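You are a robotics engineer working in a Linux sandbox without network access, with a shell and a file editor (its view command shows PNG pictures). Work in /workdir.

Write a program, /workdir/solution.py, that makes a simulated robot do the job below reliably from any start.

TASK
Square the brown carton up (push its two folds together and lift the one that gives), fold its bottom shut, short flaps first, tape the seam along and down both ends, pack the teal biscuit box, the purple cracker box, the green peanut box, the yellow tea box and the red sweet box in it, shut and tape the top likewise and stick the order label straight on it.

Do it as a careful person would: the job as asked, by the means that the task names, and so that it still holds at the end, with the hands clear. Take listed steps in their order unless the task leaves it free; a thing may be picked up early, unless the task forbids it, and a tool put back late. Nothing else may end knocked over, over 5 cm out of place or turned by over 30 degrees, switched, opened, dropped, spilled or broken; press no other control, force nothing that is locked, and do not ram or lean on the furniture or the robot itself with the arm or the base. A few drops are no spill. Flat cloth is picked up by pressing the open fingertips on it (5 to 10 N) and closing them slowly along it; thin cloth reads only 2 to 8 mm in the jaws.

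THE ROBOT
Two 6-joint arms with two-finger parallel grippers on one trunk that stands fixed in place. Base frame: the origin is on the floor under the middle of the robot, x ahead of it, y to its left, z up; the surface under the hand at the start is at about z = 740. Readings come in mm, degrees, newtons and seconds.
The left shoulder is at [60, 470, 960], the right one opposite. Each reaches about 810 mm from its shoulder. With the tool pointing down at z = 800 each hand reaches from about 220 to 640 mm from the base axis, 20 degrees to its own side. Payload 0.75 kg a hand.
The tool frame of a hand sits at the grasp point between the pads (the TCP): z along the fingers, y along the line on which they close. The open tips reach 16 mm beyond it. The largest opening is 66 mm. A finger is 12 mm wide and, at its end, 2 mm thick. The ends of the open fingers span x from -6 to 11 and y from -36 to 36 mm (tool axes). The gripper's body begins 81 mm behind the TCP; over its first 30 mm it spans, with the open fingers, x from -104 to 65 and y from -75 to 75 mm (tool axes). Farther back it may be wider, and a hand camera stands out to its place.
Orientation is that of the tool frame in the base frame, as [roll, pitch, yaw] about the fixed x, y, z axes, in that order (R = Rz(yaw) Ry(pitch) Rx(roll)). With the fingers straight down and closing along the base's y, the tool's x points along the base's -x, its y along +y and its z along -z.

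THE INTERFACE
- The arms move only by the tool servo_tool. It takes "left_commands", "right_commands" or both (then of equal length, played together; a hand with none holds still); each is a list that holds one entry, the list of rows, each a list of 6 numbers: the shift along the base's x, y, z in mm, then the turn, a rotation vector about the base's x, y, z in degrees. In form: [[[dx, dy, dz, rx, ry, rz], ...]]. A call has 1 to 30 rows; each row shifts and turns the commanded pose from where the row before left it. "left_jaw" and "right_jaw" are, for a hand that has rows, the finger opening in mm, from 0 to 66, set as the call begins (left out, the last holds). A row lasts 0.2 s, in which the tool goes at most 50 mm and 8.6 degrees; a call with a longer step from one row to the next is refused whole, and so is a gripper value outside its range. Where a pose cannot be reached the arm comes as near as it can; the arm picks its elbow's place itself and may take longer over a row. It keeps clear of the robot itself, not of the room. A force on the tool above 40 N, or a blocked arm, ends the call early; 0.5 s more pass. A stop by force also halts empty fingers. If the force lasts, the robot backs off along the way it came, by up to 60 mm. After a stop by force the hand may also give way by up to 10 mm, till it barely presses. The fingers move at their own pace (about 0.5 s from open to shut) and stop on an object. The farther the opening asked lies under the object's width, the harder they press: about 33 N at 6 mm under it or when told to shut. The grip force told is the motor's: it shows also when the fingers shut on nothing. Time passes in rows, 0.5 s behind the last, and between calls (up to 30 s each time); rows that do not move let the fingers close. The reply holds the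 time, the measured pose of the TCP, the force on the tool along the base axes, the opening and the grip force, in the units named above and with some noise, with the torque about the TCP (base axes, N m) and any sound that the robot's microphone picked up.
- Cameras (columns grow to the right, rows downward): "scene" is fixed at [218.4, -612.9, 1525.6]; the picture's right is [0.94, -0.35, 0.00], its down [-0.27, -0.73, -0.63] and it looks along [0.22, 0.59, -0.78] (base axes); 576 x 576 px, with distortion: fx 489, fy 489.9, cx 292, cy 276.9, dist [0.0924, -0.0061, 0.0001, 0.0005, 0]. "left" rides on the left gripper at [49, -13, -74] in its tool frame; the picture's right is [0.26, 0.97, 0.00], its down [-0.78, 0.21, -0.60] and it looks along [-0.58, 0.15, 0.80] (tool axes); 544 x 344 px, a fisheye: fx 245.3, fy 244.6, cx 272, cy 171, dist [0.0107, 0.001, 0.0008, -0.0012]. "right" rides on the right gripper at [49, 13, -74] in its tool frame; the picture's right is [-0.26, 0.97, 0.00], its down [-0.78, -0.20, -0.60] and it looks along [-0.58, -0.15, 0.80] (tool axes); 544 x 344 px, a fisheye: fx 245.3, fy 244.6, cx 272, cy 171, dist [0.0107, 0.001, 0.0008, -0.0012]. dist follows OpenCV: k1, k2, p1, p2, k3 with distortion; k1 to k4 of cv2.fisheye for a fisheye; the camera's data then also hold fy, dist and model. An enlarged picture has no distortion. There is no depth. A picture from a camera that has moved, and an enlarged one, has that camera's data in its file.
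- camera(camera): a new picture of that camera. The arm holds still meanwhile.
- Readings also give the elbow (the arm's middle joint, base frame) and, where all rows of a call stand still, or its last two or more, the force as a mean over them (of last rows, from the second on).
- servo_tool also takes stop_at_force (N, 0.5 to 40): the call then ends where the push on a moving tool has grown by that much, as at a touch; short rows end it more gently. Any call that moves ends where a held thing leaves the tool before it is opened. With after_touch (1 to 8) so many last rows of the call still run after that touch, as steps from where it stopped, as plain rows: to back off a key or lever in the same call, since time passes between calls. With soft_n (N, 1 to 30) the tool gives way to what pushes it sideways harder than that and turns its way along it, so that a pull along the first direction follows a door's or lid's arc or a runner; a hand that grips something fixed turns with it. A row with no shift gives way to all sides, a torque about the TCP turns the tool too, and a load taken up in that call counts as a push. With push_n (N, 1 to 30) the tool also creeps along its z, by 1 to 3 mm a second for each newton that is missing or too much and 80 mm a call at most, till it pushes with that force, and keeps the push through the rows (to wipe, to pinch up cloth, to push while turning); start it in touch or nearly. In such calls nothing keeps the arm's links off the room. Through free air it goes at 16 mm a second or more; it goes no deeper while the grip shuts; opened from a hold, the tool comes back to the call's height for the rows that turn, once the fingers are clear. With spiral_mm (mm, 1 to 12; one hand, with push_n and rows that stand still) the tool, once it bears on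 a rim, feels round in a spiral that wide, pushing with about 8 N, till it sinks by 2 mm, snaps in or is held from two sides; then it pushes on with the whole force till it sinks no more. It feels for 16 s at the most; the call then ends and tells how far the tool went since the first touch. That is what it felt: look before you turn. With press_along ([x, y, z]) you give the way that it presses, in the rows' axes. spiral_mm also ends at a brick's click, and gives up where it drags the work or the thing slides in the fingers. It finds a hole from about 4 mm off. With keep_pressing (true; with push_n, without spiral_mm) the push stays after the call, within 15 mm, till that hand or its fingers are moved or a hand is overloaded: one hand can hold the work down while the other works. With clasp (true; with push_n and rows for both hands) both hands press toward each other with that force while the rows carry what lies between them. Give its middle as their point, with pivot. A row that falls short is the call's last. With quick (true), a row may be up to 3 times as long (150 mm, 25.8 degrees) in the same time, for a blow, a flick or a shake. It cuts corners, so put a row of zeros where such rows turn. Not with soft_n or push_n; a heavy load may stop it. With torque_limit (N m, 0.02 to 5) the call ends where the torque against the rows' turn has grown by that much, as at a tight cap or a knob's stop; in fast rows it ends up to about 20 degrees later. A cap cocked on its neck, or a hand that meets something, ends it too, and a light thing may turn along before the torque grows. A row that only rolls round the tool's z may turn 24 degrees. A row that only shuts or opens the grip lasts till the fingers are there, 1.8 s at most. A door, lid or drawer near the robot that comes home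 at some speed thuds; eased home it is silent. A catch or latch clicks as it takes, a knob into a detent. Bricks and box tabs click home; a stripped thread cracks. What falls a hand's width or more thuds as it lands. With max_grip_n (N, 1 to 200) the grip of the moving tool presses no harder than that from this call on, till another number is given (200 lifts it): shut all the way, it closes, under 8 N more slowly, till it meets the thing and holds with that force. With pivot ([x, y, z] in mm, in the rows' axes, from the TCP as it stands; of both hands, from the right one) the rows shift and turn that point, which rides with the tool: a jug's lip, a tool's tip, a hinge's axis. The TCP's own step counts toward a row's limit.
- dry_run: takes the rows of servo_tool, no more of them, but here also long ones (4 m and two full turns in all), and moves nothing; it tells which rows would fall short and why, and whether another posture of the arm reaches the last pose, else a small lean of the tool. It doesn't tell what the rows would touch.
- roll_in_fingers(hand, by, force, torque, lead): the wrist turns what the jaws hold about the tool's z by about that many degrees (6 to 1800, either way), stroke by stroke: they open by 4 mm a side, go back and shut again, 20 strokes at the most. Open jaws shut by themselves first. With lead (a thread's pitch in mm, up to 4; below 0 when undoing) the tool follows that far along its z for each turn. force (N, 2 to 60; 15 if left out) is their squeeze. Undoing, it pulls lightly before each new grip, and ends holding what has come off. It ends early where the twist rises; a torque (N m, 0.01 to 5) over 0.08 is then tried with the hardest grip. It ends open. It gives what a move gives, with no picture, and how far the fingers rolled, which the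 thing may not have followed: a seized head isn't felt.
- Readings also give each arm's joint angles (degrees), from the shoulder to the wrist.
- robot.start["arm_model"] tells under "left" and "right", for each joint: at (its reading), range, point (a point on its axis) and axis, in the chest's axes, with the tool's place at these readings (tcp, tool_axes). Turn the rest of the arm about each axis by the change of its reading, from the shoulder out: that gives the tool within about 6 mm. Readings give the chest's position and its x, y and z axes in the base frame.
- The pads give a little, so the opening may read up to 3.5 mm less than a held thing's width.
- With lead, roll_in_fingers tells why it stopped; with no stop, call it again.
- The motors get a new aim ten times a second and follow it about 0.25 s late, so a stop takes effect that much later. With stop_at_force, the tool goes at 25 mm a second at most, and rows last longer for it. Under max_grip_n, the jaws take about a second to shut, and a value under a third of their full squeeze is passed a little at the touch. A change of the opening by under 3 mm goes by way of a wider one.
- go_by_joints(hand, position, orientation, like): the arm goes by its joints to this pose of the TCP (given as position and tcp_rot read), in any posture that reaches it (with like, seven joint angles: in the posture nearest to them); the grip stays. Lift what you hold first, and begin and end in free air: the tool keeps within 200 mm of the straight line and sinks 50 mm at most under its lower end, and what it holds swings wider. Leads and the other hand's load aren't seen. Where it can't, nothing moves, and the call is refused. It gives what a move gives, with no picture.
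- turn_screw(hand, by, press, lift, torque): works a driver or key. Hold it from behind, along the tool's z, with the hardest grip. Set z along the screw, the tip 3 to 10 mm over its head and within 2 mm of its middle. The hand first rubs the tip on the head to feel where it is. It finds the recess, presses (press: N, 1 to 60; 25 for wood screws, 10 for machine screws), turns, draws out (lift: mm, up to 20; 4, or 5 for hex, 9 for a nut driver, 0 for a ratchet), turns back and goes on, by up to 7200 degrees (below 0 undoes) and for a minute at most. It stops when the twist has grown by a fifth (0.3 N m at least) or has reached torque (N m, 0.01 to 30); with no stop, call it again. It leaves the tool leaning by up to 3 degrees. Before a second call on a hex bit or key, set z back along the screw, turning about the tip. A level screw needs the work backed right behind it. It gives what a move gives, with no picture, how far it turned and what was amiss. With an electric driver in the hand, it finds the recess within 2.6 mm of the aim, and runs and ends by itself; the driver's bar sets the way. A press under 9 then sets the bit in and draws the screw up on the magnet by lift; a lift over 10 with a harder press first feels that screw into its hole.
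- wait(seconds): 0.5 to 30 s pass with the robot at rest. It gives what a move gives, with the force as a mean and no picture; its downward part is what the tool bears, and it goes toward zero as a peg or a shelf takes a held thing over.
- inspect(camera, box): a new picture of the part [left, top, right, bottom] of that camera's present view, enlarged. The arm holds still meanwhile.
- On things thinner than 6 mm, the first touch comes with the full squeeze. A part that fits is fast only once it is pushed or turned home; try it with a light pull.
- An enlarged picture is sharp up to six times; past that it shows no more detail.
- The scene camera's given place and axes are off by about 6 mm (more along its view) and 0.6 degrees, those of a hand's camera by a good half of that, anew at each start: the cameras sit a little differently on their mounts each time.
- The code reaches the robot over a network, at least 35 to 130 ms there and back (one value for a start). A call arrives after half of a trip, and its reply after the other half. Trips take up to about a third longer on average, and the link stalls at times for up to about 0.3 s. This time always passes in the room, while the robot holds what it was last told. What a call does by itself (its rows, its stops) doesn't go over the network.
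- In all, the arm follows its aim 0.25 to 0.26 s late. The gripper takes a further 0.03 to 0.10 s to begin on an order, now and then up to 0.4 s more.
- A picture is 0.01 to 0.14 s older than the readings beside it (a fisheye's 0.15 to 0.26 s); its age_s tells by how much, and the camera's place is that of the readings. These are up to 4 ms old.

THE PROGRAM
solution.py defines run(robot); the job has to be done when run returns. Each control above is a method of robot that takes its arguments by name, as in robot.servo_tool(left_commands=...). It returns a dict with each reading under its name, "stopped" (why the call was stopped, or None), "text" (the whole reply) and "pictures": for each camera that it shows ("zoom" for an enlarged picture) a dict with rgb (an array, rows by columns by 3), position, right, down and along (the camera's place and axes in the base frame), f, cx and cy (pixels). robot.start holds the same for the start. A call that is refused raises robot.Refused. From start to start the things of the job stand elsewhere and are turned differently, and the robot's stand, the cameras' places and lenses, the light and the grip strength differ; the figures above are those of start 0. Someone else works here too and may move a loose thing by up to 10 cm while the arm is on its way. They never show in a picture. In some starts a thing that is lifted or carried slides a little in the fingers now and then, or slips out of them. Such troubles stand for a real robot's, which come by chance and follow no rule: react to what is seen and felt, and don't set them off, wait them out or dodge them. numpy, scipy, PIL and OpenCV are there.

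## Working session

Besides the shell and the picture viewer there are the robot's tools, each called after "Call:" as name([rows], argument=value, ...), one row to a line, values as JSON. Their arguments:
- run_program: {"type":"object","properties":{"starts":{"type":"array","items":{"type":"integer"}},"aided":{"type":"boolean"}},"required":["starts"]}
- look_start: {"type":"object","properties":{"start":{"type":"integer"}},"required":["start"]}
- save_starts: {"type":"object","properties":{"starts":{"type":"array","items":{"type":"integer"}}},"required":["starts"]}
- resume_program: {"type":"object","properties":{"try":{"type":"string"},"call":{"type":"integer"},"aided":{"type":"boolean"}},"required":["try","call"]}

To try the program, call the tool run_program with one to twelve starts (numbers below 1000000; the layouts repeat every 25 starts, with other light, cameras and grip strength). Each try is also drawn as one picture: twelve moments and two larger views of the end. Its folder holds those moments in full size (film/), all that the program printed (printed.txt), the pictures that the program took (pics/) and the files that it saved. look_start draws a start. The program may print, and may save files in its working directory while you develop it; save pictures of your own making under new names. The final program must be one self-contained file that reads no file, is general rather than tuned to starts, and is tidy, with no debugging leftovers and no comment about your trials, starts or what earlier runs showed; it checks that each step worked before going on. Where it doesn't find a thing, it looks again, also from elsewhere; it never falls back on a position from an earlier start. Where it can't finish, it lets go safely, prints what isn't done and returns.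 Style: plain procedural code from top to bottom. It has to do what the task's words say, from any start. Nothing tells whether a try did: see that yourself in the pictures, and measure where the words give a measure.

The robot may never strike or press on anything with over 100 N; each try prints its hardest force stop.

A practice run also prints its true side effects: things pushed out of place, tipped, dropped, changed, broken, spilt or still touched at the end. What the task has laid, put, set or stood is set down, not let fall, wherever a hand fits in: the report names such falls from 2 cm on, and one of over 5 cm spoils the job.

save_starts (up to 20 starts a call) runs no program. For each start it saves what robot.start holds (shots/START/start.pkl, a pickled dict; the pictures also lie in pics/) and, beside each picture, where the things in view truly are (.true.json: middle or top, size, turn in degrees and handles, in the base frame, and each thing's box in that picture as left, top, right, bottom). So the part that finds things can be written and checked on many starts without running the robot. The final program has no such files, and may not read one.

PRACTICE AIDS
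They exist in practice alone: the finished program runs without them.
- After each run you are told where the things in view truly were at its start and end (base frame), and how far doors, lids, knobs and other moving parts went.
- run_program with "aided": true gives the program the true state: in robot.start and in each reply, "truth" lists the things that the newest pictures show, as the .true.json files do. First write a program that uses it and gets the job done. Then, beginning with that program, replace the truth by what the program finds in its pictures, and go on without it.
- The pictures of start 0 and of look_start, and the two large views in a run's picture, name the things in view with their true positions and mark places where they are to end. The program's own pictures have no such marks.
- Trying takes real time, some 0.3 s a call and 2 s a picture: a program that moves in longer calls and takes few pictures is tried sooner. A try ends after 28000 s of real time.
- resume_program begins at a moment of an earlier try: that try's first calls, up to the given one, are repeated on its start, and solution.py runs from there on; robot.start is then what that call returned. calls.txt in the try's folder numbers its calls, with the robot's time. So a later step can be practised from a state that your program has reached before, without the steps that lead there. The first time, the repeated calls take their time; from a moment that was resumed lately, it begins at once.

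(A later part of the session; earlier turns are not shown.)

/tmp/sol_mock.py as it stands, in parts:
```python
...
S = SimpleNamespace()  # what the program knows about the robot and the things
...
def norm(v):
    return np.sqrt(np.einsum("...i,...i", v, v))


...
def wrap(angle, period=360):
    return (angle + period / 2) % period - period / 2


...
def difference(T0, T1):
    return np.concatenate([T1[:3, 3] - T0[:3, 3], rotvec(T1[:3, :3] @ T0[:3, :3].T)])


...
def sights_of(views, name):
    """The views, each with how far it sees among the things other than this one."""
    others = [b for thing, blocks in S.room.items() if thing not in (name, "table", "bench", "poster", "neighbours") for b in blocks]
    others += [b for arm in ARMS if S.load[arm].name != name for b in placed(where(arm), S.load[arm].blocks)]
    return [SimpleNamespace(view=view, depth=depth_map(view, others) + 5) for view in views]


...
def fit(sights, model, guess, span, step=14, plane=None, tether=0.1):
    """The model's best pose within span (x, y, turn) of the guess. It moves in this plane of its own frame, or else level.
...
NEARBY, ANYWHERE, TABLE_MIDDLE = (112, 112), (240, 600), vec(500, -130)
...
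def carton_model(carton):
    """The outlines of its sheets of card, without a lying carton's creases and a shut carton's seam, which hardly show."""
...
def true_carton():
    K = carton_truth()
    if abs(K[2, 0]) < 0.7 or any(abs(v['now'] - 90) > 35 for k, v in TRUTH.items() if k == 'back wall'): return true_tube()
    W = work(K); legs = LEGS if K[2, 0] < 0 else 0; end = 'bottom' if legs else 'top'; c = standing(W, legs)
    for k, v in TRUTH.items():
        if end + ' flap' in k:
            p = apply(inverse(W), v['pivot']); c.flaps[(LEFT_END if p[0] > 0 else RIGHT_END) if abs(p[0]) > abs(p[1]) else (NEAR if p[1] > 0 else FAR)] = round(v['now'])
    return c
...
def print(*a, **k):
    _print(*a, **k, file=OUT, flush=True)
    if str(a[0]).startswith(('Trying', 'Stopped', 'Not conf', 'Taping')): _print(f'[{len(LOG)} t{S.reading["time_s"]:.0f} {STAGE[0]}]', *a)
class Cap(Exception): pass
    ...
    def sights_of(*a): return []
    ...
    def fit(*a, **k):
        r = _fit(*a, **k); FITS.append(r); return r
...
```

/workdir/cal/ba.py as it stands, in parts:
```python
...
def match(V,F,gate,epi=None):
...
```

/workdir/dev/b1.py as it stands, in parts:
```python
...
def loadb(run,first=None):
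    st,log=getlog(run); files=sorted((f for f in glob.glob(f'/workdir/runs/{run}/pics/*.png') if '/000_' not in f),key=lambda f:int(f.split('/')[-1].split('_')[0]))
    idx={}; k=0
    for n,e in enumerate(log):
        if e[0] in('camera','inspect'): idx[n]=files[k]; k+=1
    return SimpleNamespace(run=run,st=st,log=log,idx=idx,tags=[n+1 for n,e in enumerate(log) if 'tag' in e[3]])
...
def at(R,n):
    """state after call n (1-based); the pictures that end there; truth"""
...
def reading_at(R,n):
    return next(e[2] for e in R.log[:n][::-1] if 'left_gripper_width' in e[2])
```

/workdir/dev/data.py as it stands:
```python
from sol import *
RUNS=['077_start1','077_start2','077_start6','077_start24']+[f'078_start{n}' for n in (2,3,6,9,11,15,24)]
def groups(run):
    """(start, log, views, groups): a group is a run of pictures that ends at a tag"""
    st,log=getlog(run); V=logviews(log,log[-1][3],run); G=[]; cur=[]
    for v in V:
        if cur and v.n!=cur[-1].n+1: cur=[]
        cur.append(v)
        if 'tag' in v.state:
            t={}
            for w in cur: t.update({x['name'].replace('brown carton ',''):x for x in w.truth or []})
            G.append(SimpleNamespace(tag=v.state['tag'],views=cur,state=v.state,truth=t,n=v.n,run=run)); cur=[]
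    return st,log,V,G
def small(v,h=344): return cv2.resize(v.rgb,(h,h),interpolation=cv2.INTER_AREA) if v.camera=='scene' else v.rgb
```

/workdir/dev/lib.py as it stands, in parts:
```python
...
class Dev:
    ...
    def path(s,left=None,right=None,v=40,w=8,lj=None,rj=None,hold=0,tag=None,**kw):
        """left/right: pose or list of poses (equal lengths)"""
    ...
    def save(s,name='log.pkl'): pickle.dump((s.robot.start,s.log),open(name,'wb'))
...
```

```bash
cd /workdir; cat src/80_pack.py; python3 - <<'E'
from PIL import Image
import glob,os
print(sorted(os.listdir('/workdir/runs/084_start174/film')), Image.open('/workdir/runs/084_start174/film.png').size)
E
```

```text
# ---------------------------------------------------------------- packing

GRIP_DEPTH, GRIP_INSET, PACK_TILT, ROOMY = 10, 15, 26, 26
UNDERSIDE = vec(12.3, 0, 0)


def box_grasp(name, turn, along, tilt, roll=0, depth=GRIP_DEPTH):
    """The tool pose in a box's frame."""
    return pose(R=rz(turn)) @ tip(vec(along, 0, S.sizes[name][2] / 2 - depth), aim(0, tilt, roll))


def from_above(T, cost=0.0, **more):
    return laden([shifted(T, UP * 55 - T[:3, 2] * 15), T], cost, **more)


def packing_grasps(name, T):
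    grasps = [(box_grasp(name, turn, S.sizes[name][0] / 2 - GRIP_INSET, tilt), tilt) for turn in (0, 180) for tilt in (14, 20, 26)]
    return [from_above(T @ grasp, (tilt - 14) / 3, grasp=grasp) for grasp, tilt in grasps]


def jaw_for(name):
    return min(66, S.sizes[name][1] + 20)


def holds_box(arm, name):
    return -5 < opening(arm) - S.sizes[name][1] < 3


def straddle(arm, T):
    """Lowers the open fingers astride a box. If one of them lands on it, the twist on the wrist tells which way to move over."""
    for _ in range(4):
        run_way(arm, shifted(T, UP * 20))
        settle(arm)
        before = vec(*S.reading[arm + "_moment"])
        run_way(arm, T, speed=10)
        if (where(arm) - T)[2, 3] < 9:
            settle(arm)
        if (where(arm) - T)[2, 3] < 5:
            return True
        twist = (S.reading[arm + "_moment"] - before) @ T[:3, 0]
        run_way(arm, shifted(T, UP * 20))
        T = shifted(T, T[:3, 1] * (-6 if twist > 0 else 6))
    return False


def pick_box(arm, name, options):
    """Grips the box in the best of these ways and lifts it."""
    park(ARMS[arm == "left"])
    best = close_in(arm, name, options, jaw_for(name))
    above, T = best.way
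    S.mislaid.add(name)
    if straddle(arm, T):
        run_way(arm, goal(arm), 0, hold=3)
    mark("gripped")
    if not holds_box(arm, name):
        raise Trouble(f"the fingers missed the {name} box")
    to_tool = inverse(best.grasp)
    take_up(arm, load_of(name, [block(to_tool, S.sizes[name])], 1, to_tool[:3, 3]), best.grasp)
    run_way(arm, shifted(above, (goal(arm) - T)[:3, 3]), speed=18)
    mark("lifted")
    if not holds_box(arm, name):
        raise Trouble(f"the {name} box slipped in the fingers")


def put_box(arm, name, places):
    best = approach(arm, places, opening(arm), f"a place for the {name} box", least=-2)
    T = best.way[1]
    run_way(arm, shifted(T, UP * 12))
    settle(arm)
    run_regardless(arm, shifted(T, -UP), speed=8, hold=1)
    S.load[arm] = EMPTY
    note_place(name, T @ inverse(S.held))
    run_way(arm, goal(arm), jaw_for(name), hold=2)
    run_way(arm, best.way[0], speed=20)


def packer_for(name, T, packers, least):
    """The arm that can grip a box lying so in the way that packing needs, if there is one."""
    ranked = [(best.score, arm) for arm in packers if (best := choose(arm, packing_grasps(name, T), jaw_for(name), [name, *ARMS], least=5))]
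    return max(ranked)[1] if ranked and max(ranked)[0] > least else None


def handy_places(name, carrier, packers):
    """Places on the table from which the box can be packed, the likeliest first."""
    places = []
    for arm, x, y, swing in itertools.product(packers, range(345, 630, 35), range(-330, 340, 35), (0, -25, 25)):
        reach = [norm((x, y) - SHOULDER[a][:2]) for a in (arm, carrier)]
        T = on_table(x, y, heading((x, y) - SHOULDER[arm][:2]) + swing, S.sizes[name][2] / 2)
        if max(reach) < 690 and y < S.leftmost and (room := free_round(name, [block(T, S.sizes[name])])) > 20:
            places.append((sum(max(0, r - 540) for r in reach) + abs(swing) - 2 * min(room, 50), T))
    return (T for _, T in sorted(places, key=lambda place: place[0]) if packer_for(name, T, packers, 16))


def any_grasps(name, T):
    grasps = [(box_grasp(name, turn, along * S.sizes[name][0], tilt, roll, 14), tilt / 15 + abs(along) * 4)
              for turn in (0, 180) for along in (0, -0.3) for tilt in (0, 18, 34, 48) for roll in (0, 180)]
    return [from_above(T @ grasp, cost, grasp=grasp) for grasp, cost in grasps]


def on_end(name):
    return S.sizes[name][2] > S.sizes[name][0]


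def carrying(name, packers):
    """The move that lays the box in a handy place, if a hand can grip it where it is."""
    ranked = [(best.score, arm, best) for arm in ARMS for grasp in any_grasps(name, S.place[name])
              if (best := choose(arm, [grasp], jaw_for(name), [name, *ARMS], least=5))]
    places = {arm: list(itertools.islice(handy_places(name, arm, packers), 80)) for arm in {entry[1] for entry in ranked}}
    sink, tips = ((S.sizes[name][2] - S.sizes[name][0]) / 2, (-90, 90)) if on_end(name) else (0, (0,))
    layings = [pose(-UP * sink, rz(turn) @ ry(over)) for turn in (0, 180) for over in tips]
    for _, arm, grasp in sorted(ranked, key=lambda entry: -entry[0]):
        ends = [from_above(T @ laying @ grasp.grasp, k / 5) for k, T in enumerate(places[arm]) for laying in layings]
        if end := choose(arm, ends, jaw_for(name), [name, *ARMS], least=8):
            return functools.partial(carry_box, arm, name, laden(grasp.way, grasp=grasp.grasp), laden(end.way))
    return None


def carry_box(arm, name, grasp, end):
    pick_box(arm, name, [grasp])
    put_box(arm, name, [end])
    if on_end(name):
        S.sizes[name] = BOXES[name]
        note_place(name, on_table(*S.place[name][:2, 3], heading(S.place[name][:3, 2]), BOXES[name][2] / 2))


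def can_grip(name):
    return any(choose(arm, any_grasps(name, S.place[name]), jaw_for(name), [name, *ARMS], least=5) for arm in ARMS)


@functools.cache
def within_reach(name, x, y, turn):
    """Whether a hand could grip the box there if nothing else were on the table."""
    grasps, things = any_grasps(name, on_table(x, y, turn, S.sizes[name][2] / 2)), [*BOXES, "carton", *ARMS]
    return any(choose(arm, grasps, jaw_for(name), things, least=5) for arm in ARMS)


def pulling_options(arm, name, berth):
    """The fingers' undersides bear on a far edge of the box's top and pull it to where it can be gripped, or at least nearer.

    It is to end this far from the other things.
    """
    T, size = S.place[name], S.sizes[name]
    outwards, options = heading(T[:3, 3] - SHOULDER[arm]), []
    for side, slant, distance in itertools.product(range(4), (0, -18, 18, -35, 35), (45, 80, 120)):
        edge = T @ pose(R=rz(90 * side)) @ pose((size[side % 2] / 2, 0, size[2] / 2))
        pull = rz(turn_of(edge) + slant)[:, 0] * -distance
        x, y, _ = T[:3, 3] + pull
        before, after = (norm(at - SHOULDER[arm][:2]) for at in (T[:2, 3], (x, y)))
        if abs(wrap(turn_of(edge) - outwards)) > 75 or before > 780 or after < 330 or x < 310 or y > max(S.leftmost - 6, T[1, 3] + 2):
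            continue
        room = free_round(name, [block(shifted(T, pull), size)])
        if room < berth or free_round(name, [block(shifted(T, pull * t), size) for t in (0.25, 0.5, 0.75)]) < 5:
            continue
        if not ((handy := within_reach(name, round(x / 8) * 8, round(y / 8) * 8, round(turn_of(T) / 4) * 4)) or after < before - 35):
            continue
        cost = max(after - 540, 0) / 4 - min(room, 35) / 2 + distance / 20 + abs(slant) / 8 - 30 * handy
        for along, swing, tilt in itertools.product((0, -0.28, 0.28), (0, -20, 20), (38, 46, 54, 62, 69)):
            press = tip(apply(edge, (0, along * size[1 - side % 2], 0)), aim(outwards + swing, tilt), UNDERSIDE)
            askew, end = abs(wrap(turn_of(edge) - outwards - swing)), shifted(press, pull)
            if askew < 60:
                way = [shifted(press, UP * 40), press, end, shifted(end, UP * 50)]
                options.append(option(way, cost + askew / 10 + abs(along) * 12 + max(0, tilt - 50) / 2, arm=arm))
    return options


def pulling(name, berth):
    """The move that pulls the box nearer, if a hand can do that."""
    pulls = [best for arm in ARMS if (best := choose(arm, pulling_options(arm, name, berth), 4, [name, *ARMS]))]
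    return functools.partial(pull_box, best_of(pulls).arm, name, best_of(pulls).way) if pulls else None


def pull_box(arm, name, way):
    park(ARMS[arm == "left"])
    _, press, end, away = close_in(arm, name, [option(way)], 4).way
    pull = (end - press)[:3, 3]
    S.mislaid.add(name)
    run_way(arm, shifted(press, UP * 14))
    settle(arm)
    run_way(arm, [press, pressing(press, -UP * 5)], speed=6, hold=1)
    mark("pressed")
    run_way(arm, pressing(end, unit(pull) * 2 - UP * 5), speed=10, hold=1)
    mark("dragged")
    run_way(arm, [end, away], speed=15)
    note_place(name, shifted(S.place[name], pull))
    find(name)


def next_move(packers):
    """Packs the next box or else makes one easier to get at, if that can be done. The smallest box is kept for the top."""
    names = [name for name in BOXES if name not in S.packed]
    for group, berth in ((names[:-1], ROOMY), (names[-1:], ROOMY), (names, 8)) if packers else ():
        for name in group:
            if not on_end(name) and (arm := packer_for(name, S.place[name], packers, 10)):
                return functools.partial(pack_box, arm, name)
        awkward = [name for name in group if on_end(name) or not packer_for(name, S.place[name], ARMS, 10)]
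        moves = itertools.chain((carrying(name, packers) for name in group if berth == ROOMY),
                                (carrying(name, ARMS) for name in awkward if berth == ROOMY), (pulling(name, berth) for name in awkward))
        if found := next(filter(None, moves), None):
            return found
    return None


def in_carton(carton, u, z):
    """The hand leans across the carton, so that its two cameras pass the long flaps."""
    return carton.pose @ tip(vec(u, -44, z), ry(-u / 5) @ aim(-90, PACK_TILT))


def packers_of(carton, least=-math.inf):
    way = [in_carton(carton, *place) for place in ((0, 262), (-37, 102), (-37, 57), (37, 57), (37, 102))]
    return [arm for arm in ARMS if task(arm, [laden(way)], 50) > least]


def slot(widths):
    """For the last of the boxes with these widths: where along the carton it is lowered, how far it pushes and where it stays.

    The hand fits only into the middle, so each box is lowered there and pushes the one before it aside. The fifth goes on top.
    """
    first, second, third = (widths + [0, 0])[:3]
    right, left = max(-37, first + second / 2 - 108.5), min(37, 108.5 - second - third / 2)
    gaps = [(right - second / 2 + face) / 2 for face in (34 - second / 2, left - 1 - third / 2)]
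    return ((-30,) * 3, (29, right, 34), (gaps[0], left, left - 1), (gaps[1],) * 3, (0,) * 3)[len(widths) - 1]


def lies_in_carton(name, views):
    inside = S.carton.pose @ pose(UP * 55)
    return any(colour_area(view, name, inside, (HALF_LONG - 8, HALF_WIDE - 8)) > 500 for view in views)


def pack_box(arm, name):
    pick_box(arm, name, packing_grasps(name, S.place[name]))
    lowered, pushed, stays = slot([S.sizes[box][1] for box in S.packed + [name]])
    floor = 8 + (max(S.sizes[box][2] for box in S.packed[2:]) if len(S.packed) == 4 else 0)
    height = max(57, floor + 2 - apply(in_carton(standing(np.eye(4), 0), 0, 0), S.load[arm].points)[:, 2].min())
    way = [in_carton(S.carton, u, z) for u, z in ((0, 262), (lowered, height + 45), (lowered, height))]
    _, inside, down = close_in(arm, "carton", [laden(way)], opening(arm), least=-2).way
    settle(arm, within=4)
    run_way(arm, inside, speed=20)
    settle(arm)
    mark("in")
    run_regardless(arm, down, speed=8)
    mark("down")
    if pushed != lowered:
        run_regardless(arm, in_carton(S.carton, pushed, height), speed=8, hold=1)
        mark("pushed")
        run_regardless(arm, in_carton(S.carton, stays, height), speed=12)
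    run_way(arm, goal(arm), S.sizes[name][1] + 11, hold=2)
    S.load[arm] = EMPTY
    S.packed.append(name)
    mark("released")
    run_way(arm, [in_carton(S.carton, stays, height + 45), in_carton(S.carton, 0, 235)], speed=25)
    views = views_near("carton")
    if not (lies_in_carton(name, views) or lies_in_carton(name, peer(middle_of("carton"), UP))):
        S.doubts.append(f"the {name} box was not seen in the carton")
    spot("carton", views)
['00_0s.png', '01_39s.png', '02_89s.png', '03_143s.png', '04_210s.png', '05_295s.png', '06_374s.png', '07_539s.png', '08_744s.png', '09_975s.png', '10_1085s.png', '11_1242s.png'] (1280, 1000)
```

```bash
cd /workdir; python3 - <<'E'
from PIL import Image, ImageDraw
import glob
runs=[174,164,175,176,177,178,180,181,182,183]
W=Image.new('RGB',(5*380,2*380))
for k,r in enumerate(runs):
    f=sorted(glob.glob(f'runs/084_start{r}/pics/*.png'),key=lambda f:int(f.split('/')[-1].split('_')[0]))[-1]
    im=Image.open(f).convert('RGB'); w,h=im.size; im=im.crop((int(w*.12),int(h*.12),int(w*.88),int(h*.88))).resize((380,380)); ImageDraw.Draw(im).text((4,4),str(r),fill=(255,255,0)); W.paste(im,(k%5*380,k//5*380))
W.save('view/m.png')
E
grep -h '^label' runs/084_*/marks.txt | sed 's/array//g' | cut -c1-150
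```

```text
label True 102.81463857318052 [([0.9, 1. ]), ([1., 1.])] [  4.6  29.7 115. ] 0.0
label True 104.79444122314453 [([0.9, 1. ]), ([1., 1.])] [ -4.3  34.8 115. ] -0.7
label True 112.96374694363794 [([0.9, 1.1]), ([1., 1.])] [ -0.6  40.3 115. ] 0.7
label True 106.30867754806252 [([0.9, 1. ]), ([1., 1.])] [ -1.6  32.9 115. ] 0.7
label True 102.12582381369323 [([0.9, 1. ]), ([1., 1.])] [ -4.8  32.2 115. ] -0.0
label True 114.68304750809594 [([0.9, 1.1]), ([1. , 1.2])] [  0.5  36.7 115. ] 0.0
label True 186.491381591639 [([0.9, 1.9]), ([0.9, 2. ])] [  3.5  36.6 115. ] 0.0
label True 105.07278296292849 [([0.9, 1. ]), ([1., 1.])] [  6.7  35.5 115. ] 0.0
label True 106.8449094174141 [([0.9, 1. ]), ([1., 1.])] [  3.7  35.2 115. ] 0.0
label True 105.0747283935547 [([0.9, 1. ]), ([1., 1.])] [ -3.3  35.1 115. ] -0.7
```

View /workdir/view/m.png

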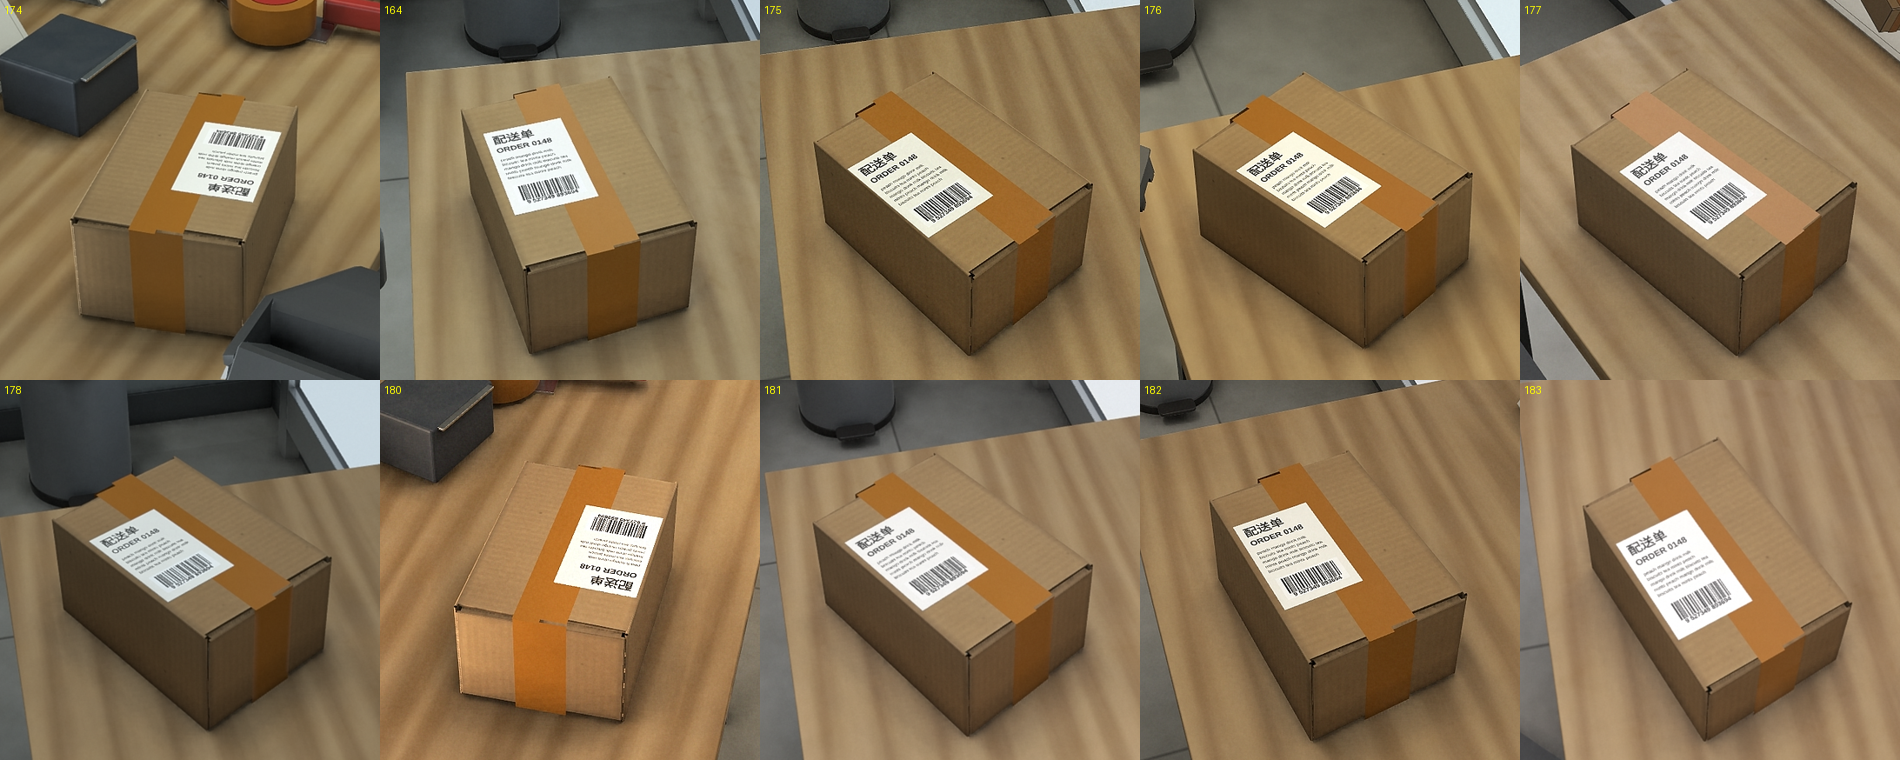

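View /workdir/runs/084_start177/film.png

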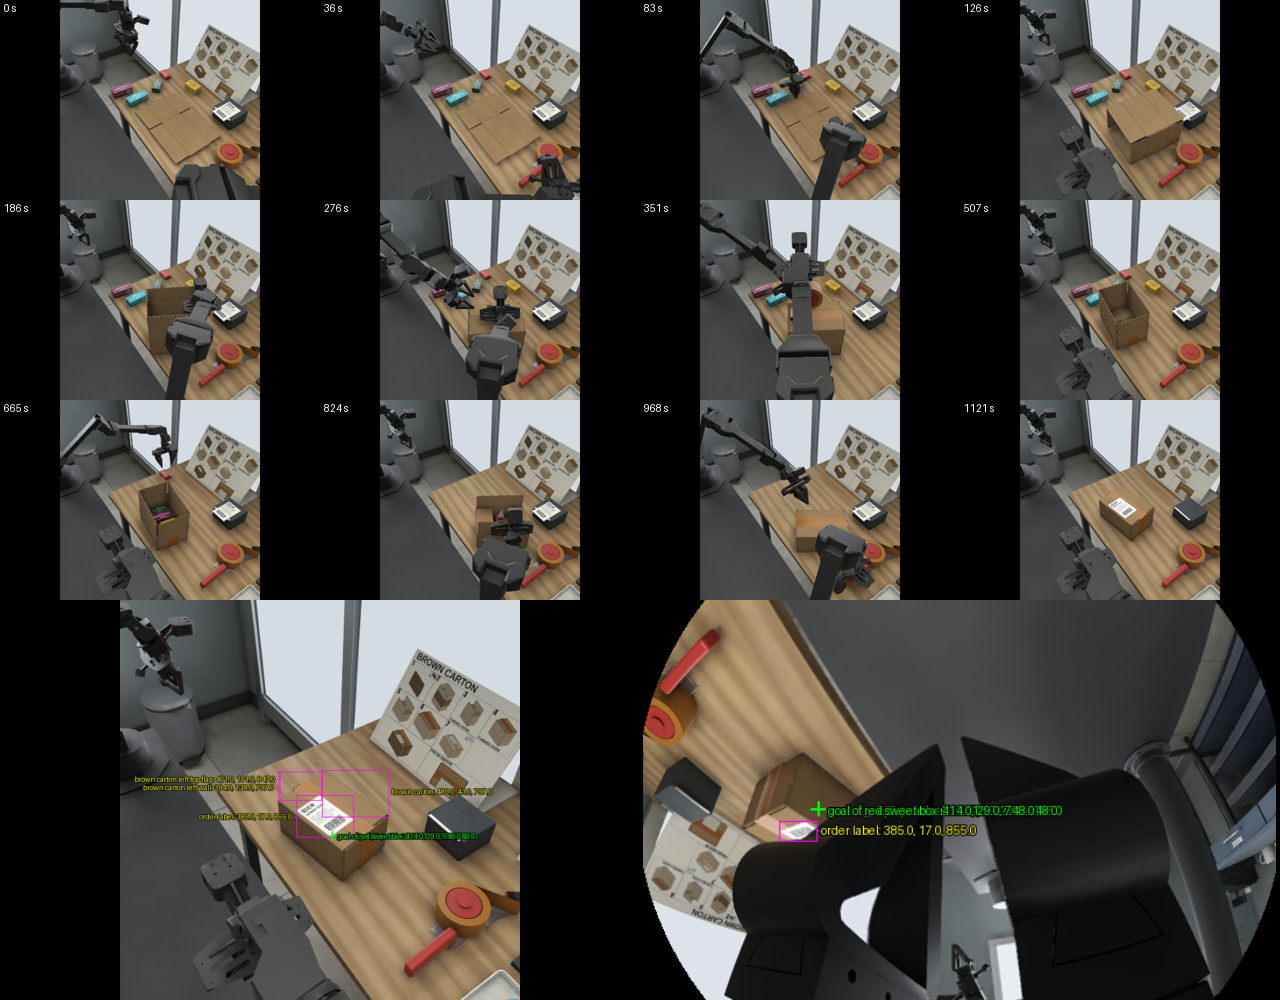

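```bash
cd /workdir; cat src/85_label.py; python3 - <<'E'
import glob,re
import numpy as np
bad=0;n=0
for f in sorted(glob.glob('/workdir/runs/084_*/marks.txt')+glob.glob('/workdir/runs/081_*/marks.txt')+glob.glob('/workdir/runs/080_*/marks.txt')):
    for l in open(f):
        m=re.match(r'\s+<(\d+)> carton (\w+) ok \[([^\]]*)\] .* moved (\S+),(\S+),(\S+) err (\S+),(\S+),(\S+) ',l)
        if not m: continue
        sc=[int(x) for x in m[3].split(',')]; mv=np.array([float(x) for x in m.groups()[3:6]]); e=np.array([float(x) for x in m.groups()[6:9]]); n+=1
        if len(sc)>=3 and (np.hypot(*mv[:2])>9 or abs(mv[2])>4) and sc[2]<1.5*sc[0] and sc[2]>=sc[0] and int(m[1])>30: print(f[14:26],m[1],m[2],sc[:3],mv,e)
print(n)
E
```

```text
# ---------------------------------------------------------------- labelling

PINCH, LABEL_PITCH, LABEL_ASIDE = 13, 26, 34
FREE_LENGTH = LABEL[0] - PINCH


def pinch(T, along, above, roll):
    """The fingers close one above the other, pointing along the x of this frame."""
    return T @ tip(vec(along, 0, above), aim(0, 90 - LABEL_PITCH, roll))


def peeling_options(L):
    places = ((-45, 2), (0, 2), (-2, 18), (-18, 65), (-30, 110))
    return [option([pinch(L, PINCH - LABEL[0] / 2 + along, above, roll) for along, above in places], roll=roll) for roll in (90, -90)]


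def label_place(carton):
    return carton.pose @ pose((0, LABEL_ASIDE, HEIGHT))


def laying_options(carton, roll):
    """The label's hanging end touches first; the fingers then swing down round that end."""
    arc = [(LABEL[0] / 2 - math.sqrt((FREE_LENGTH - 1.5) ** 2 - min(above, 64) ** 2), above) for above in (110, 72, 64, 48, 32, 20, 12)]
    return [option([pinch(label_place(carton), *place, roll) for place in arc + [(-70, 14), (-90, 60)]])]


def dab(carton, along, above, tilt):
    return label_place(carton) @ tip(vec(along, 0, above), aim(180, tilt))


def dabbing_options(carton):
    places = ((0, 70), (0, 0), (48, 0), (-48, 0))
    return [option([dab(carton, *place, tilt) for place in places], abs(tilt - 42) / 4, tilt=tilt) for tilt in (34, 42, 50, 58)]


def peel_label():
    best = close_in("right", "label", peeling_options(S.place["label"]), 24)
    before, at, *away = best.way
    run_way("right", before)
    settle("right")
    run_way("right", at, speed=10)
    settle("right")
    run_way("right", at, 0, hold=3)
    mark("pinched")
    run_way("right", away, speed=8)
    mark("peeled")
    if spot("label", views_near("label"), (14, 14)):
        raise Trouble("the label stayed on its feeder")
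    hanging = block(inverse(at) @ shifted(S.place["label"], vec(0, 0, -30)), (100, 76, 64))
    S.load["right"], S.pinch_roll = load_of("label", [hanging], 0, np.zeros(3)), best.roll


def press_label(tilt, *spots):
    for along in spots:
        run_way("left", [dab(S.carton, along, 11, tilt), pressing(dab(S.carton, along, 0, tilt), -UP * 10)], speed=10, hold=2)
        if along != spots[-1]:
            run_way("left", dab(S.carton, along, 11, tilt), speed=15)


def lay_label():
    """The left hand holds the label down while the right one lets go of it."""
    _, ready, *arc, out, away = close_in("right", "carton", laying_options(S.carton, S.pinch_roll), 0, least=-5).way
    run_way("right", ready)
    settle("right")
    mark("ready")
    S.load["right"] = EMPTY
    run_regardless("right", arc, speed=5, hold=2)
    mark("laid")
    press_label(approach("left", dabbing_options(S.carton), 44, "the label", ["carton", "right"]).tilt, 0)
    mark("held")
    run_way("right", shifted(arc[-1], UP * 4), 8, hold=2)
    run_way("right", out, speed=5)
    mark("out")
    run_way("right", away)
    park("right")
    run_way("left", [goal("left"), shifted(goal("left"), UP * 70)], speed=20)


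def smooth_label():
    tilt = approach("left", dabbing_options(S.carton), 44, "the label", ["carton"]).tilt
    press_label(tilt, -17, -34, -50, 17, 34, 50)
    run_way("left", dab(S.carton, 50, 70, tilt))
    mark("dabbed")


def label_is_straight():
    def shows(views):
        found = fit(sights_of(views, "carton"), label_model(False), label_place(S.carton), (28, 28, 20), 7)
        return found.parts[1][0] > 0.4 and abs(wrap(turn_of(found.pose) - turn_of(S.carton.pose))) < 6

    return shows(views_near("carton")) or shows(peer(label_place(S.carton)[:3, 3], UP))
080_start104 96 s [48, 55, 52] [-20.  -2.  23.] [-22.   -1.   20.5]
080_start105 510 s [10, 18, 10] [-54.  88.  34.] [-49.   95.   35.9]
080_start105 530 s [10, 18, 10] [-51.  90.  34.] [-46.  98.  35.]
080_start105 552 s [10, 18, 10] [-47.  92.  33.] [-43.  101.   35.5]
080_start105 573 s [11, 19, 11] [-45.  95.  33.] [-40. 104.  35.]
081_start129 84 s [83, 81, 83] [10.  9.  0.] [ 3. -8.  1.]
081_start129 153 sl [88, 95, 98] [ -8. -13.   0.] [ 1. -0.  1.]
081_start129 251 s [152, 146, 152] [ 6. -9.  2.] [ 4.  -9.   0.8]
081_start129 505 sl [114, 113, 115] [-8. -8.  0.] [-1.  -1.  -0.8]
081_start129 687 sl [172, 173, 174] [12. -1. -2.] [-1.   2.  -0.9]
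081_start132 159 sl [41, 46, 48] [-11. -15.   2.] [-1.   1.   0.2]
081_start132 169 sl [37, 37, 46] [ 7.  3. -8.] [ 2. -1. -8.]
081_start132 607 slr [74, 82, 97] [-8. -1.  5.] [-7.   1.   4.7]
081_start132 682 s [33, 32, 34] [-8. -9. -1.] [-3.  -1.   0.5]
081_start137 90 sr [85, 84, 86] [-11.   2.  -3.] [-4.  12.   1.8]
081_start137 155 s [72, 73, 74] [-6. -7.  1.] [-2.   7.   1.1]
081_start137 168 sl [71, 70, 73] [-9. -9.  0.] [-2.   6.   1.5]
081_start138 91 sr [93, 95, 101] [-8. -6. -3.] [ 3.  -6.  -0.4]
081_start138 107 sr [169, 169, 171] [10.  8.  1.] [ 3.  -5.  -0.1]
081_start138 161 sl [64, 83, 85] [-11. -17.   0.] [ 1. -9.  0.]
081_start138 171 sl [114, 113, 115] [ 7.  9. -1.] [ 3.  -7.  -0.8]
081_start138 282 sr [127, 125, 127] [ 8. -5. -3.] [ 5.  -8.  -1.6]
081_start138 368 sr [57, 59, 64] [-16.  14.  -0.] [-1.  -7.   1.7]
081_start139 66 sr [115, 116, 119] [-16.  -4.  -3.] [11.  -0.  -0.1]
081_start139 82 sr [66, 81, 83] [11. 14. -1.] [13.   3.  -0.4]
081_start139 162 sl [88, 90, 92] [-10. -12.   0.] [12.   1.   1.2]
081_start139 300 sl [96, 97, 98] [  6. -11.  -1.] [10.   4.  -0.2]
081_start141 129 s [68, 67, 70] [ -6. -12.   0.] [ 0.  -3.  -0.8]
081_start141 153 sl [67, 65, 68] [ 5.  9. -1.] [ 2.  -5.  -0.7]
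081_start142 68 sr [118, 155, 155] [-4. -4. -5.] [4.  4.  0.9]
081_start142 84 sr [101, 147, 150] [10. 16. -0.] [4.  3.  0.7]
081_start142 148 sl [101, 100, 102] [6. 7. 0.] [ 5.   2.  -0.2]
081_start145 181 sl [46, 45, 46] [-8. -9. -1.] [-4.   5.  -1.8]
081_start145 212 sl [48, 39, 49] [-5. -9.  1.] [-9.  -5.  -1.3]
081_start145 260 sr [126, 126, 128] [ 5. 10. -0.] [-4.   4.  -1.4]
081_start145 434 slr [54, 62, 68] [-21.  -2.  13.] [-26.   -2.   13.6]
081_start145 749 sl [47, 46, 48] [ -8. -11.   3.] [-8.  -1.   2.1]
081_start147 81 s [80, 78, 81] [ -0. -12.  -0.] [ 0.  -2.   0.6]
081_start147 167 sl [91, 104, 106] [ -9. -12.   0.] [0.  1.  0.6]
081_start149 104 s [54, 53, 54] [-7. -6. -3.] [7.  1.  0.4]
081_start149 176 sl [70, 69, 71] [-9. -8.  1.] [6.  2.  0.6]
081_start149 346 sl [77, 91, 93] [ 3. 15. -1.] [ 7.  -2.  -1.1]
081_start149 517 slr [123, 120, 133] [-2. -8.  6.] [ 2.  -9.   4.7]
084_start161 192 s [69, 68, 69] [-8. -7.  2.] [3.  3.  0.4]
084_start161 206 sl [64, 65, 66] [-10. -10.  -1.] [ 4.  1. -1.]
084_start161 725 sr [71, 66, 72] [-7. 10. -1.] [ 5.   1.  -1.1]
084_start161 773 sr [144, 136, 148] [-11.  13.   2.] [3.  7.  0.1]
084_start161 840 sr [107, 111, 114] [12.  2. -5.] [ 6.  0. -1.]
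084_start164 73 sr [81, 104, 107] [-19.  -6.  -3.] [ 8.  -1.   0.2]
084_start164 89 sr [159, 170, 171] [ 9. 16. -1.] [10.   4.  -0.7]
084_start164 145 sl [69, 69, 71] [ -8. -13.  -1.] [10.   5.  -0.3]
084_start164 261 s [80, 87, 88] [-9.  4.  4.] [-3.   4.   5.9]
084_start164 481 sr [144, 140, 145] [ 5.  8. -2.] [9.  4.  0.9]
084_start174 104 s [69, 69, 71] [  0. -12.  -1.] [ 9. -3. -0.]
084_start174 173 sl [103, 100, 103] [-9. -9.  1.] [7.  0.  0.8]
084_start174 570 sl [124, 123, 126] [-8. -6. -1.] [ 5.  -1.  -1.5]
084_start175 85 sr [98, 132, 134] [13. 17. -1.] [-1.  -1.  -0.4]
084_start175 139 sl [50, 46, 52] [ -9. -13.   1.] [-3.  -5.  -0.4]
084_start175 573 sl [93, 91, 95] [-11.  -3.  -1.] [-5.   0.  -0.8]
084_start175 682 sr [111, 109, 114] [ 6. -7. -2.] [ 1.  -7.  -1.7]
084_start176 89 sr [134, 133, 136] [  1. -14.  -2.] [-3.  -7.  -0.6]
084_start176 158 sl [100, 100, 101] [-10. -11.   0.] [-3.  -9.  -0.1]
084_start176 551 sl [81, 78, 81] [-10. -11.  -1.] [ -2.  -10.   -1.7]
084_start177 82 sr [127, 124, 132] [12. 16. -0.] [ 8.  -3.  -0.6]
084_start177 87 s [83, 89, 91] [-10. -16.   0.] [ -7.  -21.    2.7]
084_start177 106 srr [154, 154, 159] [ 4. 10.  0.] [ 4.  -3.   1.3]
084_start177 146 sl [56, 80, 83] [-12. -18.   1.] [ 4.  -3.   0.1]
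084_start177 153 sl [74, 75, 76] [ 7.  7. -2.] [ 7.  -4.  -1.4]
084_start177 496 sl [76, 75, 78] [ -7. -12.  -2.] [ 7.  -4.  -0.5]
084_start178 160 sl [80, 78, 82] [-7. -7. -1.] [ 0.  -2.  -0.4]
084_start178 511 sl [98, 96, 100] [-11.   0.  -2.] [-1.   1.  -0.9]
084_start178 615 sr [144, 143, 144] [ 8. -5. -2.] [ 3.  -3.  -0.5]
084_start179 84 s [65, 79, 82] [15. 16.  0.] [4.  6.  0.5]
084_start179 87 s [50, 49, 52] [ -3. -21. -11.] [  1.  -16.  -10.5]
084_start180 150 sl [94, 93, 94] [-5. -8.  0.] [-2.   4.   0.6]
084_start181 89 sr [97, 131, 135] [12. 16. -1.] [-3.   1.  -0.2]
084_start181 144 sl [76, 76, 80] [-10. -14.   0.] [-3.   1.   0.1]
084_start181 590 sl [95, 94, 95] [-7. -9.  1.] [-4.   3.  -0.4]
084_start182 148 sl [60, 61, 64] [-10. -12.   0.] [ 1.   2.  -1.7]
084_start183 64 s [74, 82, 85] [10. -8.  4.] [ 4.  -4.  -1.2]
084_start183 139 sl [77, 77, 79] [ -9. -11.   0.] [ 3.  -3.  -0.7]
084_start183 469 sl [84, 81, 84] [-6. -9.  1.] [ 4. -2.  0.]
1464
```

```bash
cd /workdir; cat > dev/t22.py <<'E'
import sys,re; sys.path.insert(0,'/workdir/dev')
from b1 import *
runs=sorted(glob.glob('/workdir/runs/084_*')+glob.glob('/workdir/runs/081_start1[34][2589]'))[int(sys.argv[1])::2]
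for f in runs:
    R=None
    for l in open(f+'/marks.txt'):
        m=re.match(r'\s+<(\d+)> carton (\w+) ok \[([^\]]*)\] .* moved (\S+),(\S+),(\S+) err (\S+),(\S+),(\S+) ',l)
        if not m: continue
        sc=[int(x) for x in m[3].split(',')]; mv=np.array([float(x) for x in m.groups()[3:6]]); n=int(m[1])
        if not(len(sc)>=3 and (np.hypot(*mv[:2])>9 or abs(mv[2])>4) and 1.6*sc[0]>sc[2]>1.03*sc[0] and n>30): continue
        R=R or loadb(f.split('/')[-1]); V=at(R,n); S.reading=reading_at(R,n); c=true_carton()
        if not c: continue
        sights=sights_of(V,'carton'); mo=carton_model(S.carton); g=S.place['carton']
        near=fit(sights,mo,g,(10,10,2),5); far=fit(sights,mo,fit(sights,mo,g,(*NEARBY,30)).pose,(10,10,2),5)
        d=difference(near.pose,far.pose); gap=norm(d*(1,1,0,0,0,3))/25; e=lambda T:(lambda d:f'{d[0]:3.0f},{d[1]:3.0f},{wrap(d[5],180):5.1f}')(difference(c.pose,T))
        if gap>0.15: print(f[-3:],n,m[2],f'ratio {far.score/near.score:.2f} gap {gap:.2f} need {1+gap**2/2:.2f} near',e(near.pose),'far',e(far.pose),flush=True)
E
(OMP_NUM_THREADS=1 timeout 120 python3 dev/t22.py 0 > /tmp/a0 2>&1 &); OMP_NUM_THREADS=1 timeout 120 python3 dev/t22.py 1 > /tmp/a1 2>&1; sleep 3; cat /tmp/a0 /tmp/a1
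```

```text
132 169 sl ratio 1.21 gap 1.26 need 1.79 near  -0,  9,  2.2 far   2, -2, -7.6
132 607 slr ratio 1.30 gap 0.67 need 1.23 near   0,  4,  0.0 far  -7,  1,  4.9
145 434 slr ratio 1.16 gap 1.80 need 2.62 near  -6,  6,  0.6 far -27, -1, 13.6
161 840 sr ratio 1.07 gap 0.25 need 1.03 near   4,  2,  0.9 far   6,  0, -1.0
138 161 sl ratio 1.15 gap 0.29 need 1.04 near   2, -5, -1.9 far   1, -9,  0.0
138 368 sr ratio 1.11 gap 0.44 need 1.09 near   5, -9, -1.6 far  -1, -7,  1.4
142 68 sr ratio 1.31 gap 0.19 need 1.02 near   4,  4,  2.4 far   4,  5,  0.9
149 517 slr ratio 1.09 gap 0.72 need 1.26 near   4,  0, -0.6 far   2, -8,  4.7
164 73 sr ratio 1.33 gap 0.20 need 1.02 near  12, -3,  0.6 far   8, -1,  0.2
164 261 s ratio 1.10 gap 0.81 need 1.33 near   7,  4,  0.1 far  -3,  4,  5.9
177 87 s ratio 1.10 gap 0.21 need 1.02 near  -4,-16,  2.7 far  -7,-21,  2.7
/workdir/dev/tail.py:61: RuntimeWarning: Mean of empty slice.
  R = Rotation.align_vectors(b - b.mean(0), a - a.mean(0))[0].as_matrix()
numpy/_core/_methods.py:144: RuntimeWarning: invalid value encountered in scalar divide
  ret = ret.dtype.type(ret / rcount)
Traceback (most recent call last):
  File "/workdir/dev/t22.py", line 11, in <module>
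    R=R or loadb(f.split('/')[-1]); V=at(R,n); S.reading=reading_at(R,n); c=true_carton()
                                                                            ~~~~~~~~~~~^^
  File "/workdir/dev/stubs.py", line 11, in true_carton
    K = carton_truth()
  File "/workdir/dev/tail.py", line 61, in carton_truth
    R = Rotation.align_vectors(b - b.mean(0), a - a.mean(0))[0].as_matrix()
        ~~~~~~~~~~~~~~~~~~~~~~^^^^^^^^^^^^^^^^^^^^^^^^^^^^^^
  File "scipy/spatial/transform/_rotation.pyx", line 3510, in scipy.spatial.transform._rotation.Rotation.align_vectors
ValueError: Expected input `a` to have shape (3,) or (N, 3), got (0,)
```

```bash
cd /workdir; for r in runs/084_* runs/083_* runs/081_*; do grep -h -E '\] low ' $r/marks.txt 2>/dev/null | sed -E 's/.* e\[ *(-?[0-9]+) +(-?[0-9]+) +(-?[0-9]+)\].*/\3/' | tr '\n' ' '; echo -n '| '; done; echo; grep -n -A14 'def run_way\|def back_off\|def run_regardless' src/15_room.py | head -70
```

```text
-6 -5 -5 -5 | -5 -6 -4 -9 | -6 -6 -7 -7 | -6 -6 -6 -5 | -5 -1 -6 -5 | -6 -7 -6 -6 | -6 -4 -6 -3 | 34 -8 | -6 -6 -7 -7 | -6 -7 -5 -8 | -6 -5 -5 -6 | -6 -6 -6 -6 | -6 -6 -7 -5 | -5 -4 | -4 -4 -4 -5 | -6 -5 | -5 -5 -7 -5 | -6 2 -6 -5 | -6 -5 -6 -6 | -7 -6 -4 -5 | -7 1 -8 -6 | -7 -7 | -4 -6 -6 -5 | | -7 -1 -5 -6 | -7 -7 | -4 -5 -7 -7 | -5 -6 -4 -5 | -5 -4 | -8 -8 | -9 -5 | -5 0 | -4 -7 -3 -7 | -7 0 | -5 -4 -6 -5 | -6 -6 -6 -6 | 
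180:def run_way(arm, path, jaw=None, **options):
181-    """Like go, for a way on which nothing should stop the hand."""
182-    reason = go(arm, path, jaw, **options)
183-    if reason:
184-        raise Trouble(f"the {arm} arm was stopped: {reason}")
185-
186-
187:def run_regardless(arm, path, jaw=None, **options):
188-    """Like run_way, where it does no harm if the work slips out of the fingers on the way."""
189-    for _ in range(3):
190-        reason, path = go(arm, path, jaw, **options), path[-1] if isinstance(path, list) else path
191-        if not reason:
192-            return
193-        if "left the tool" not in reason:
194-            break
195-    raise Trouble(f"the {arm} arm was stopped: {reason}")
196-
197-
198-def both(left, right, **options):
199-    reason = move(left, right, **options)
200-    if reason:
201-        raise Trouble(f"the arms were stopped: {reason}")
--
258:def back_off(arm):
259-    """The hand stops pressing, lets go of what it does not carry, and gets clear of what it touches."""
260-    if S.load[arm].name in (None, "carton"):
261-        S.load[arm] = EMPTY
262-        go(arm, S.q[arm], min(66, opening(arm) + 26), hold=2, max_grip_n=200)
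263-    here, stack = where(arm), obstacles(arm)
264-    ways = [[here, shifted(here, UP * up - here[:3, 2] * back)] for up, back in ((55, 10), (35, 40), (0, 55), (20, 0))]
265-    paths = [path for way in ways if (path := follow(arm, S.q[arm], way)) and margin(path) > 0]
266-    rooms = [sum(min(clearance(arm, path[k], stack, opening(arm), S.load[arm]), 15) for k in (1, -1)) for path in paths]
267-    go(arm, paths[np.argmax(rooms)] if paths else S.q[arm], speed=12)
268-
269-
270-def approach(arm, options, jaw, what, ignore=(), least=3):
271-    """Takes the arm to the beginning of the best option and returns that."""
272-    best = choose(arm, options, jaw, ignore, S.load[arm], least)
```

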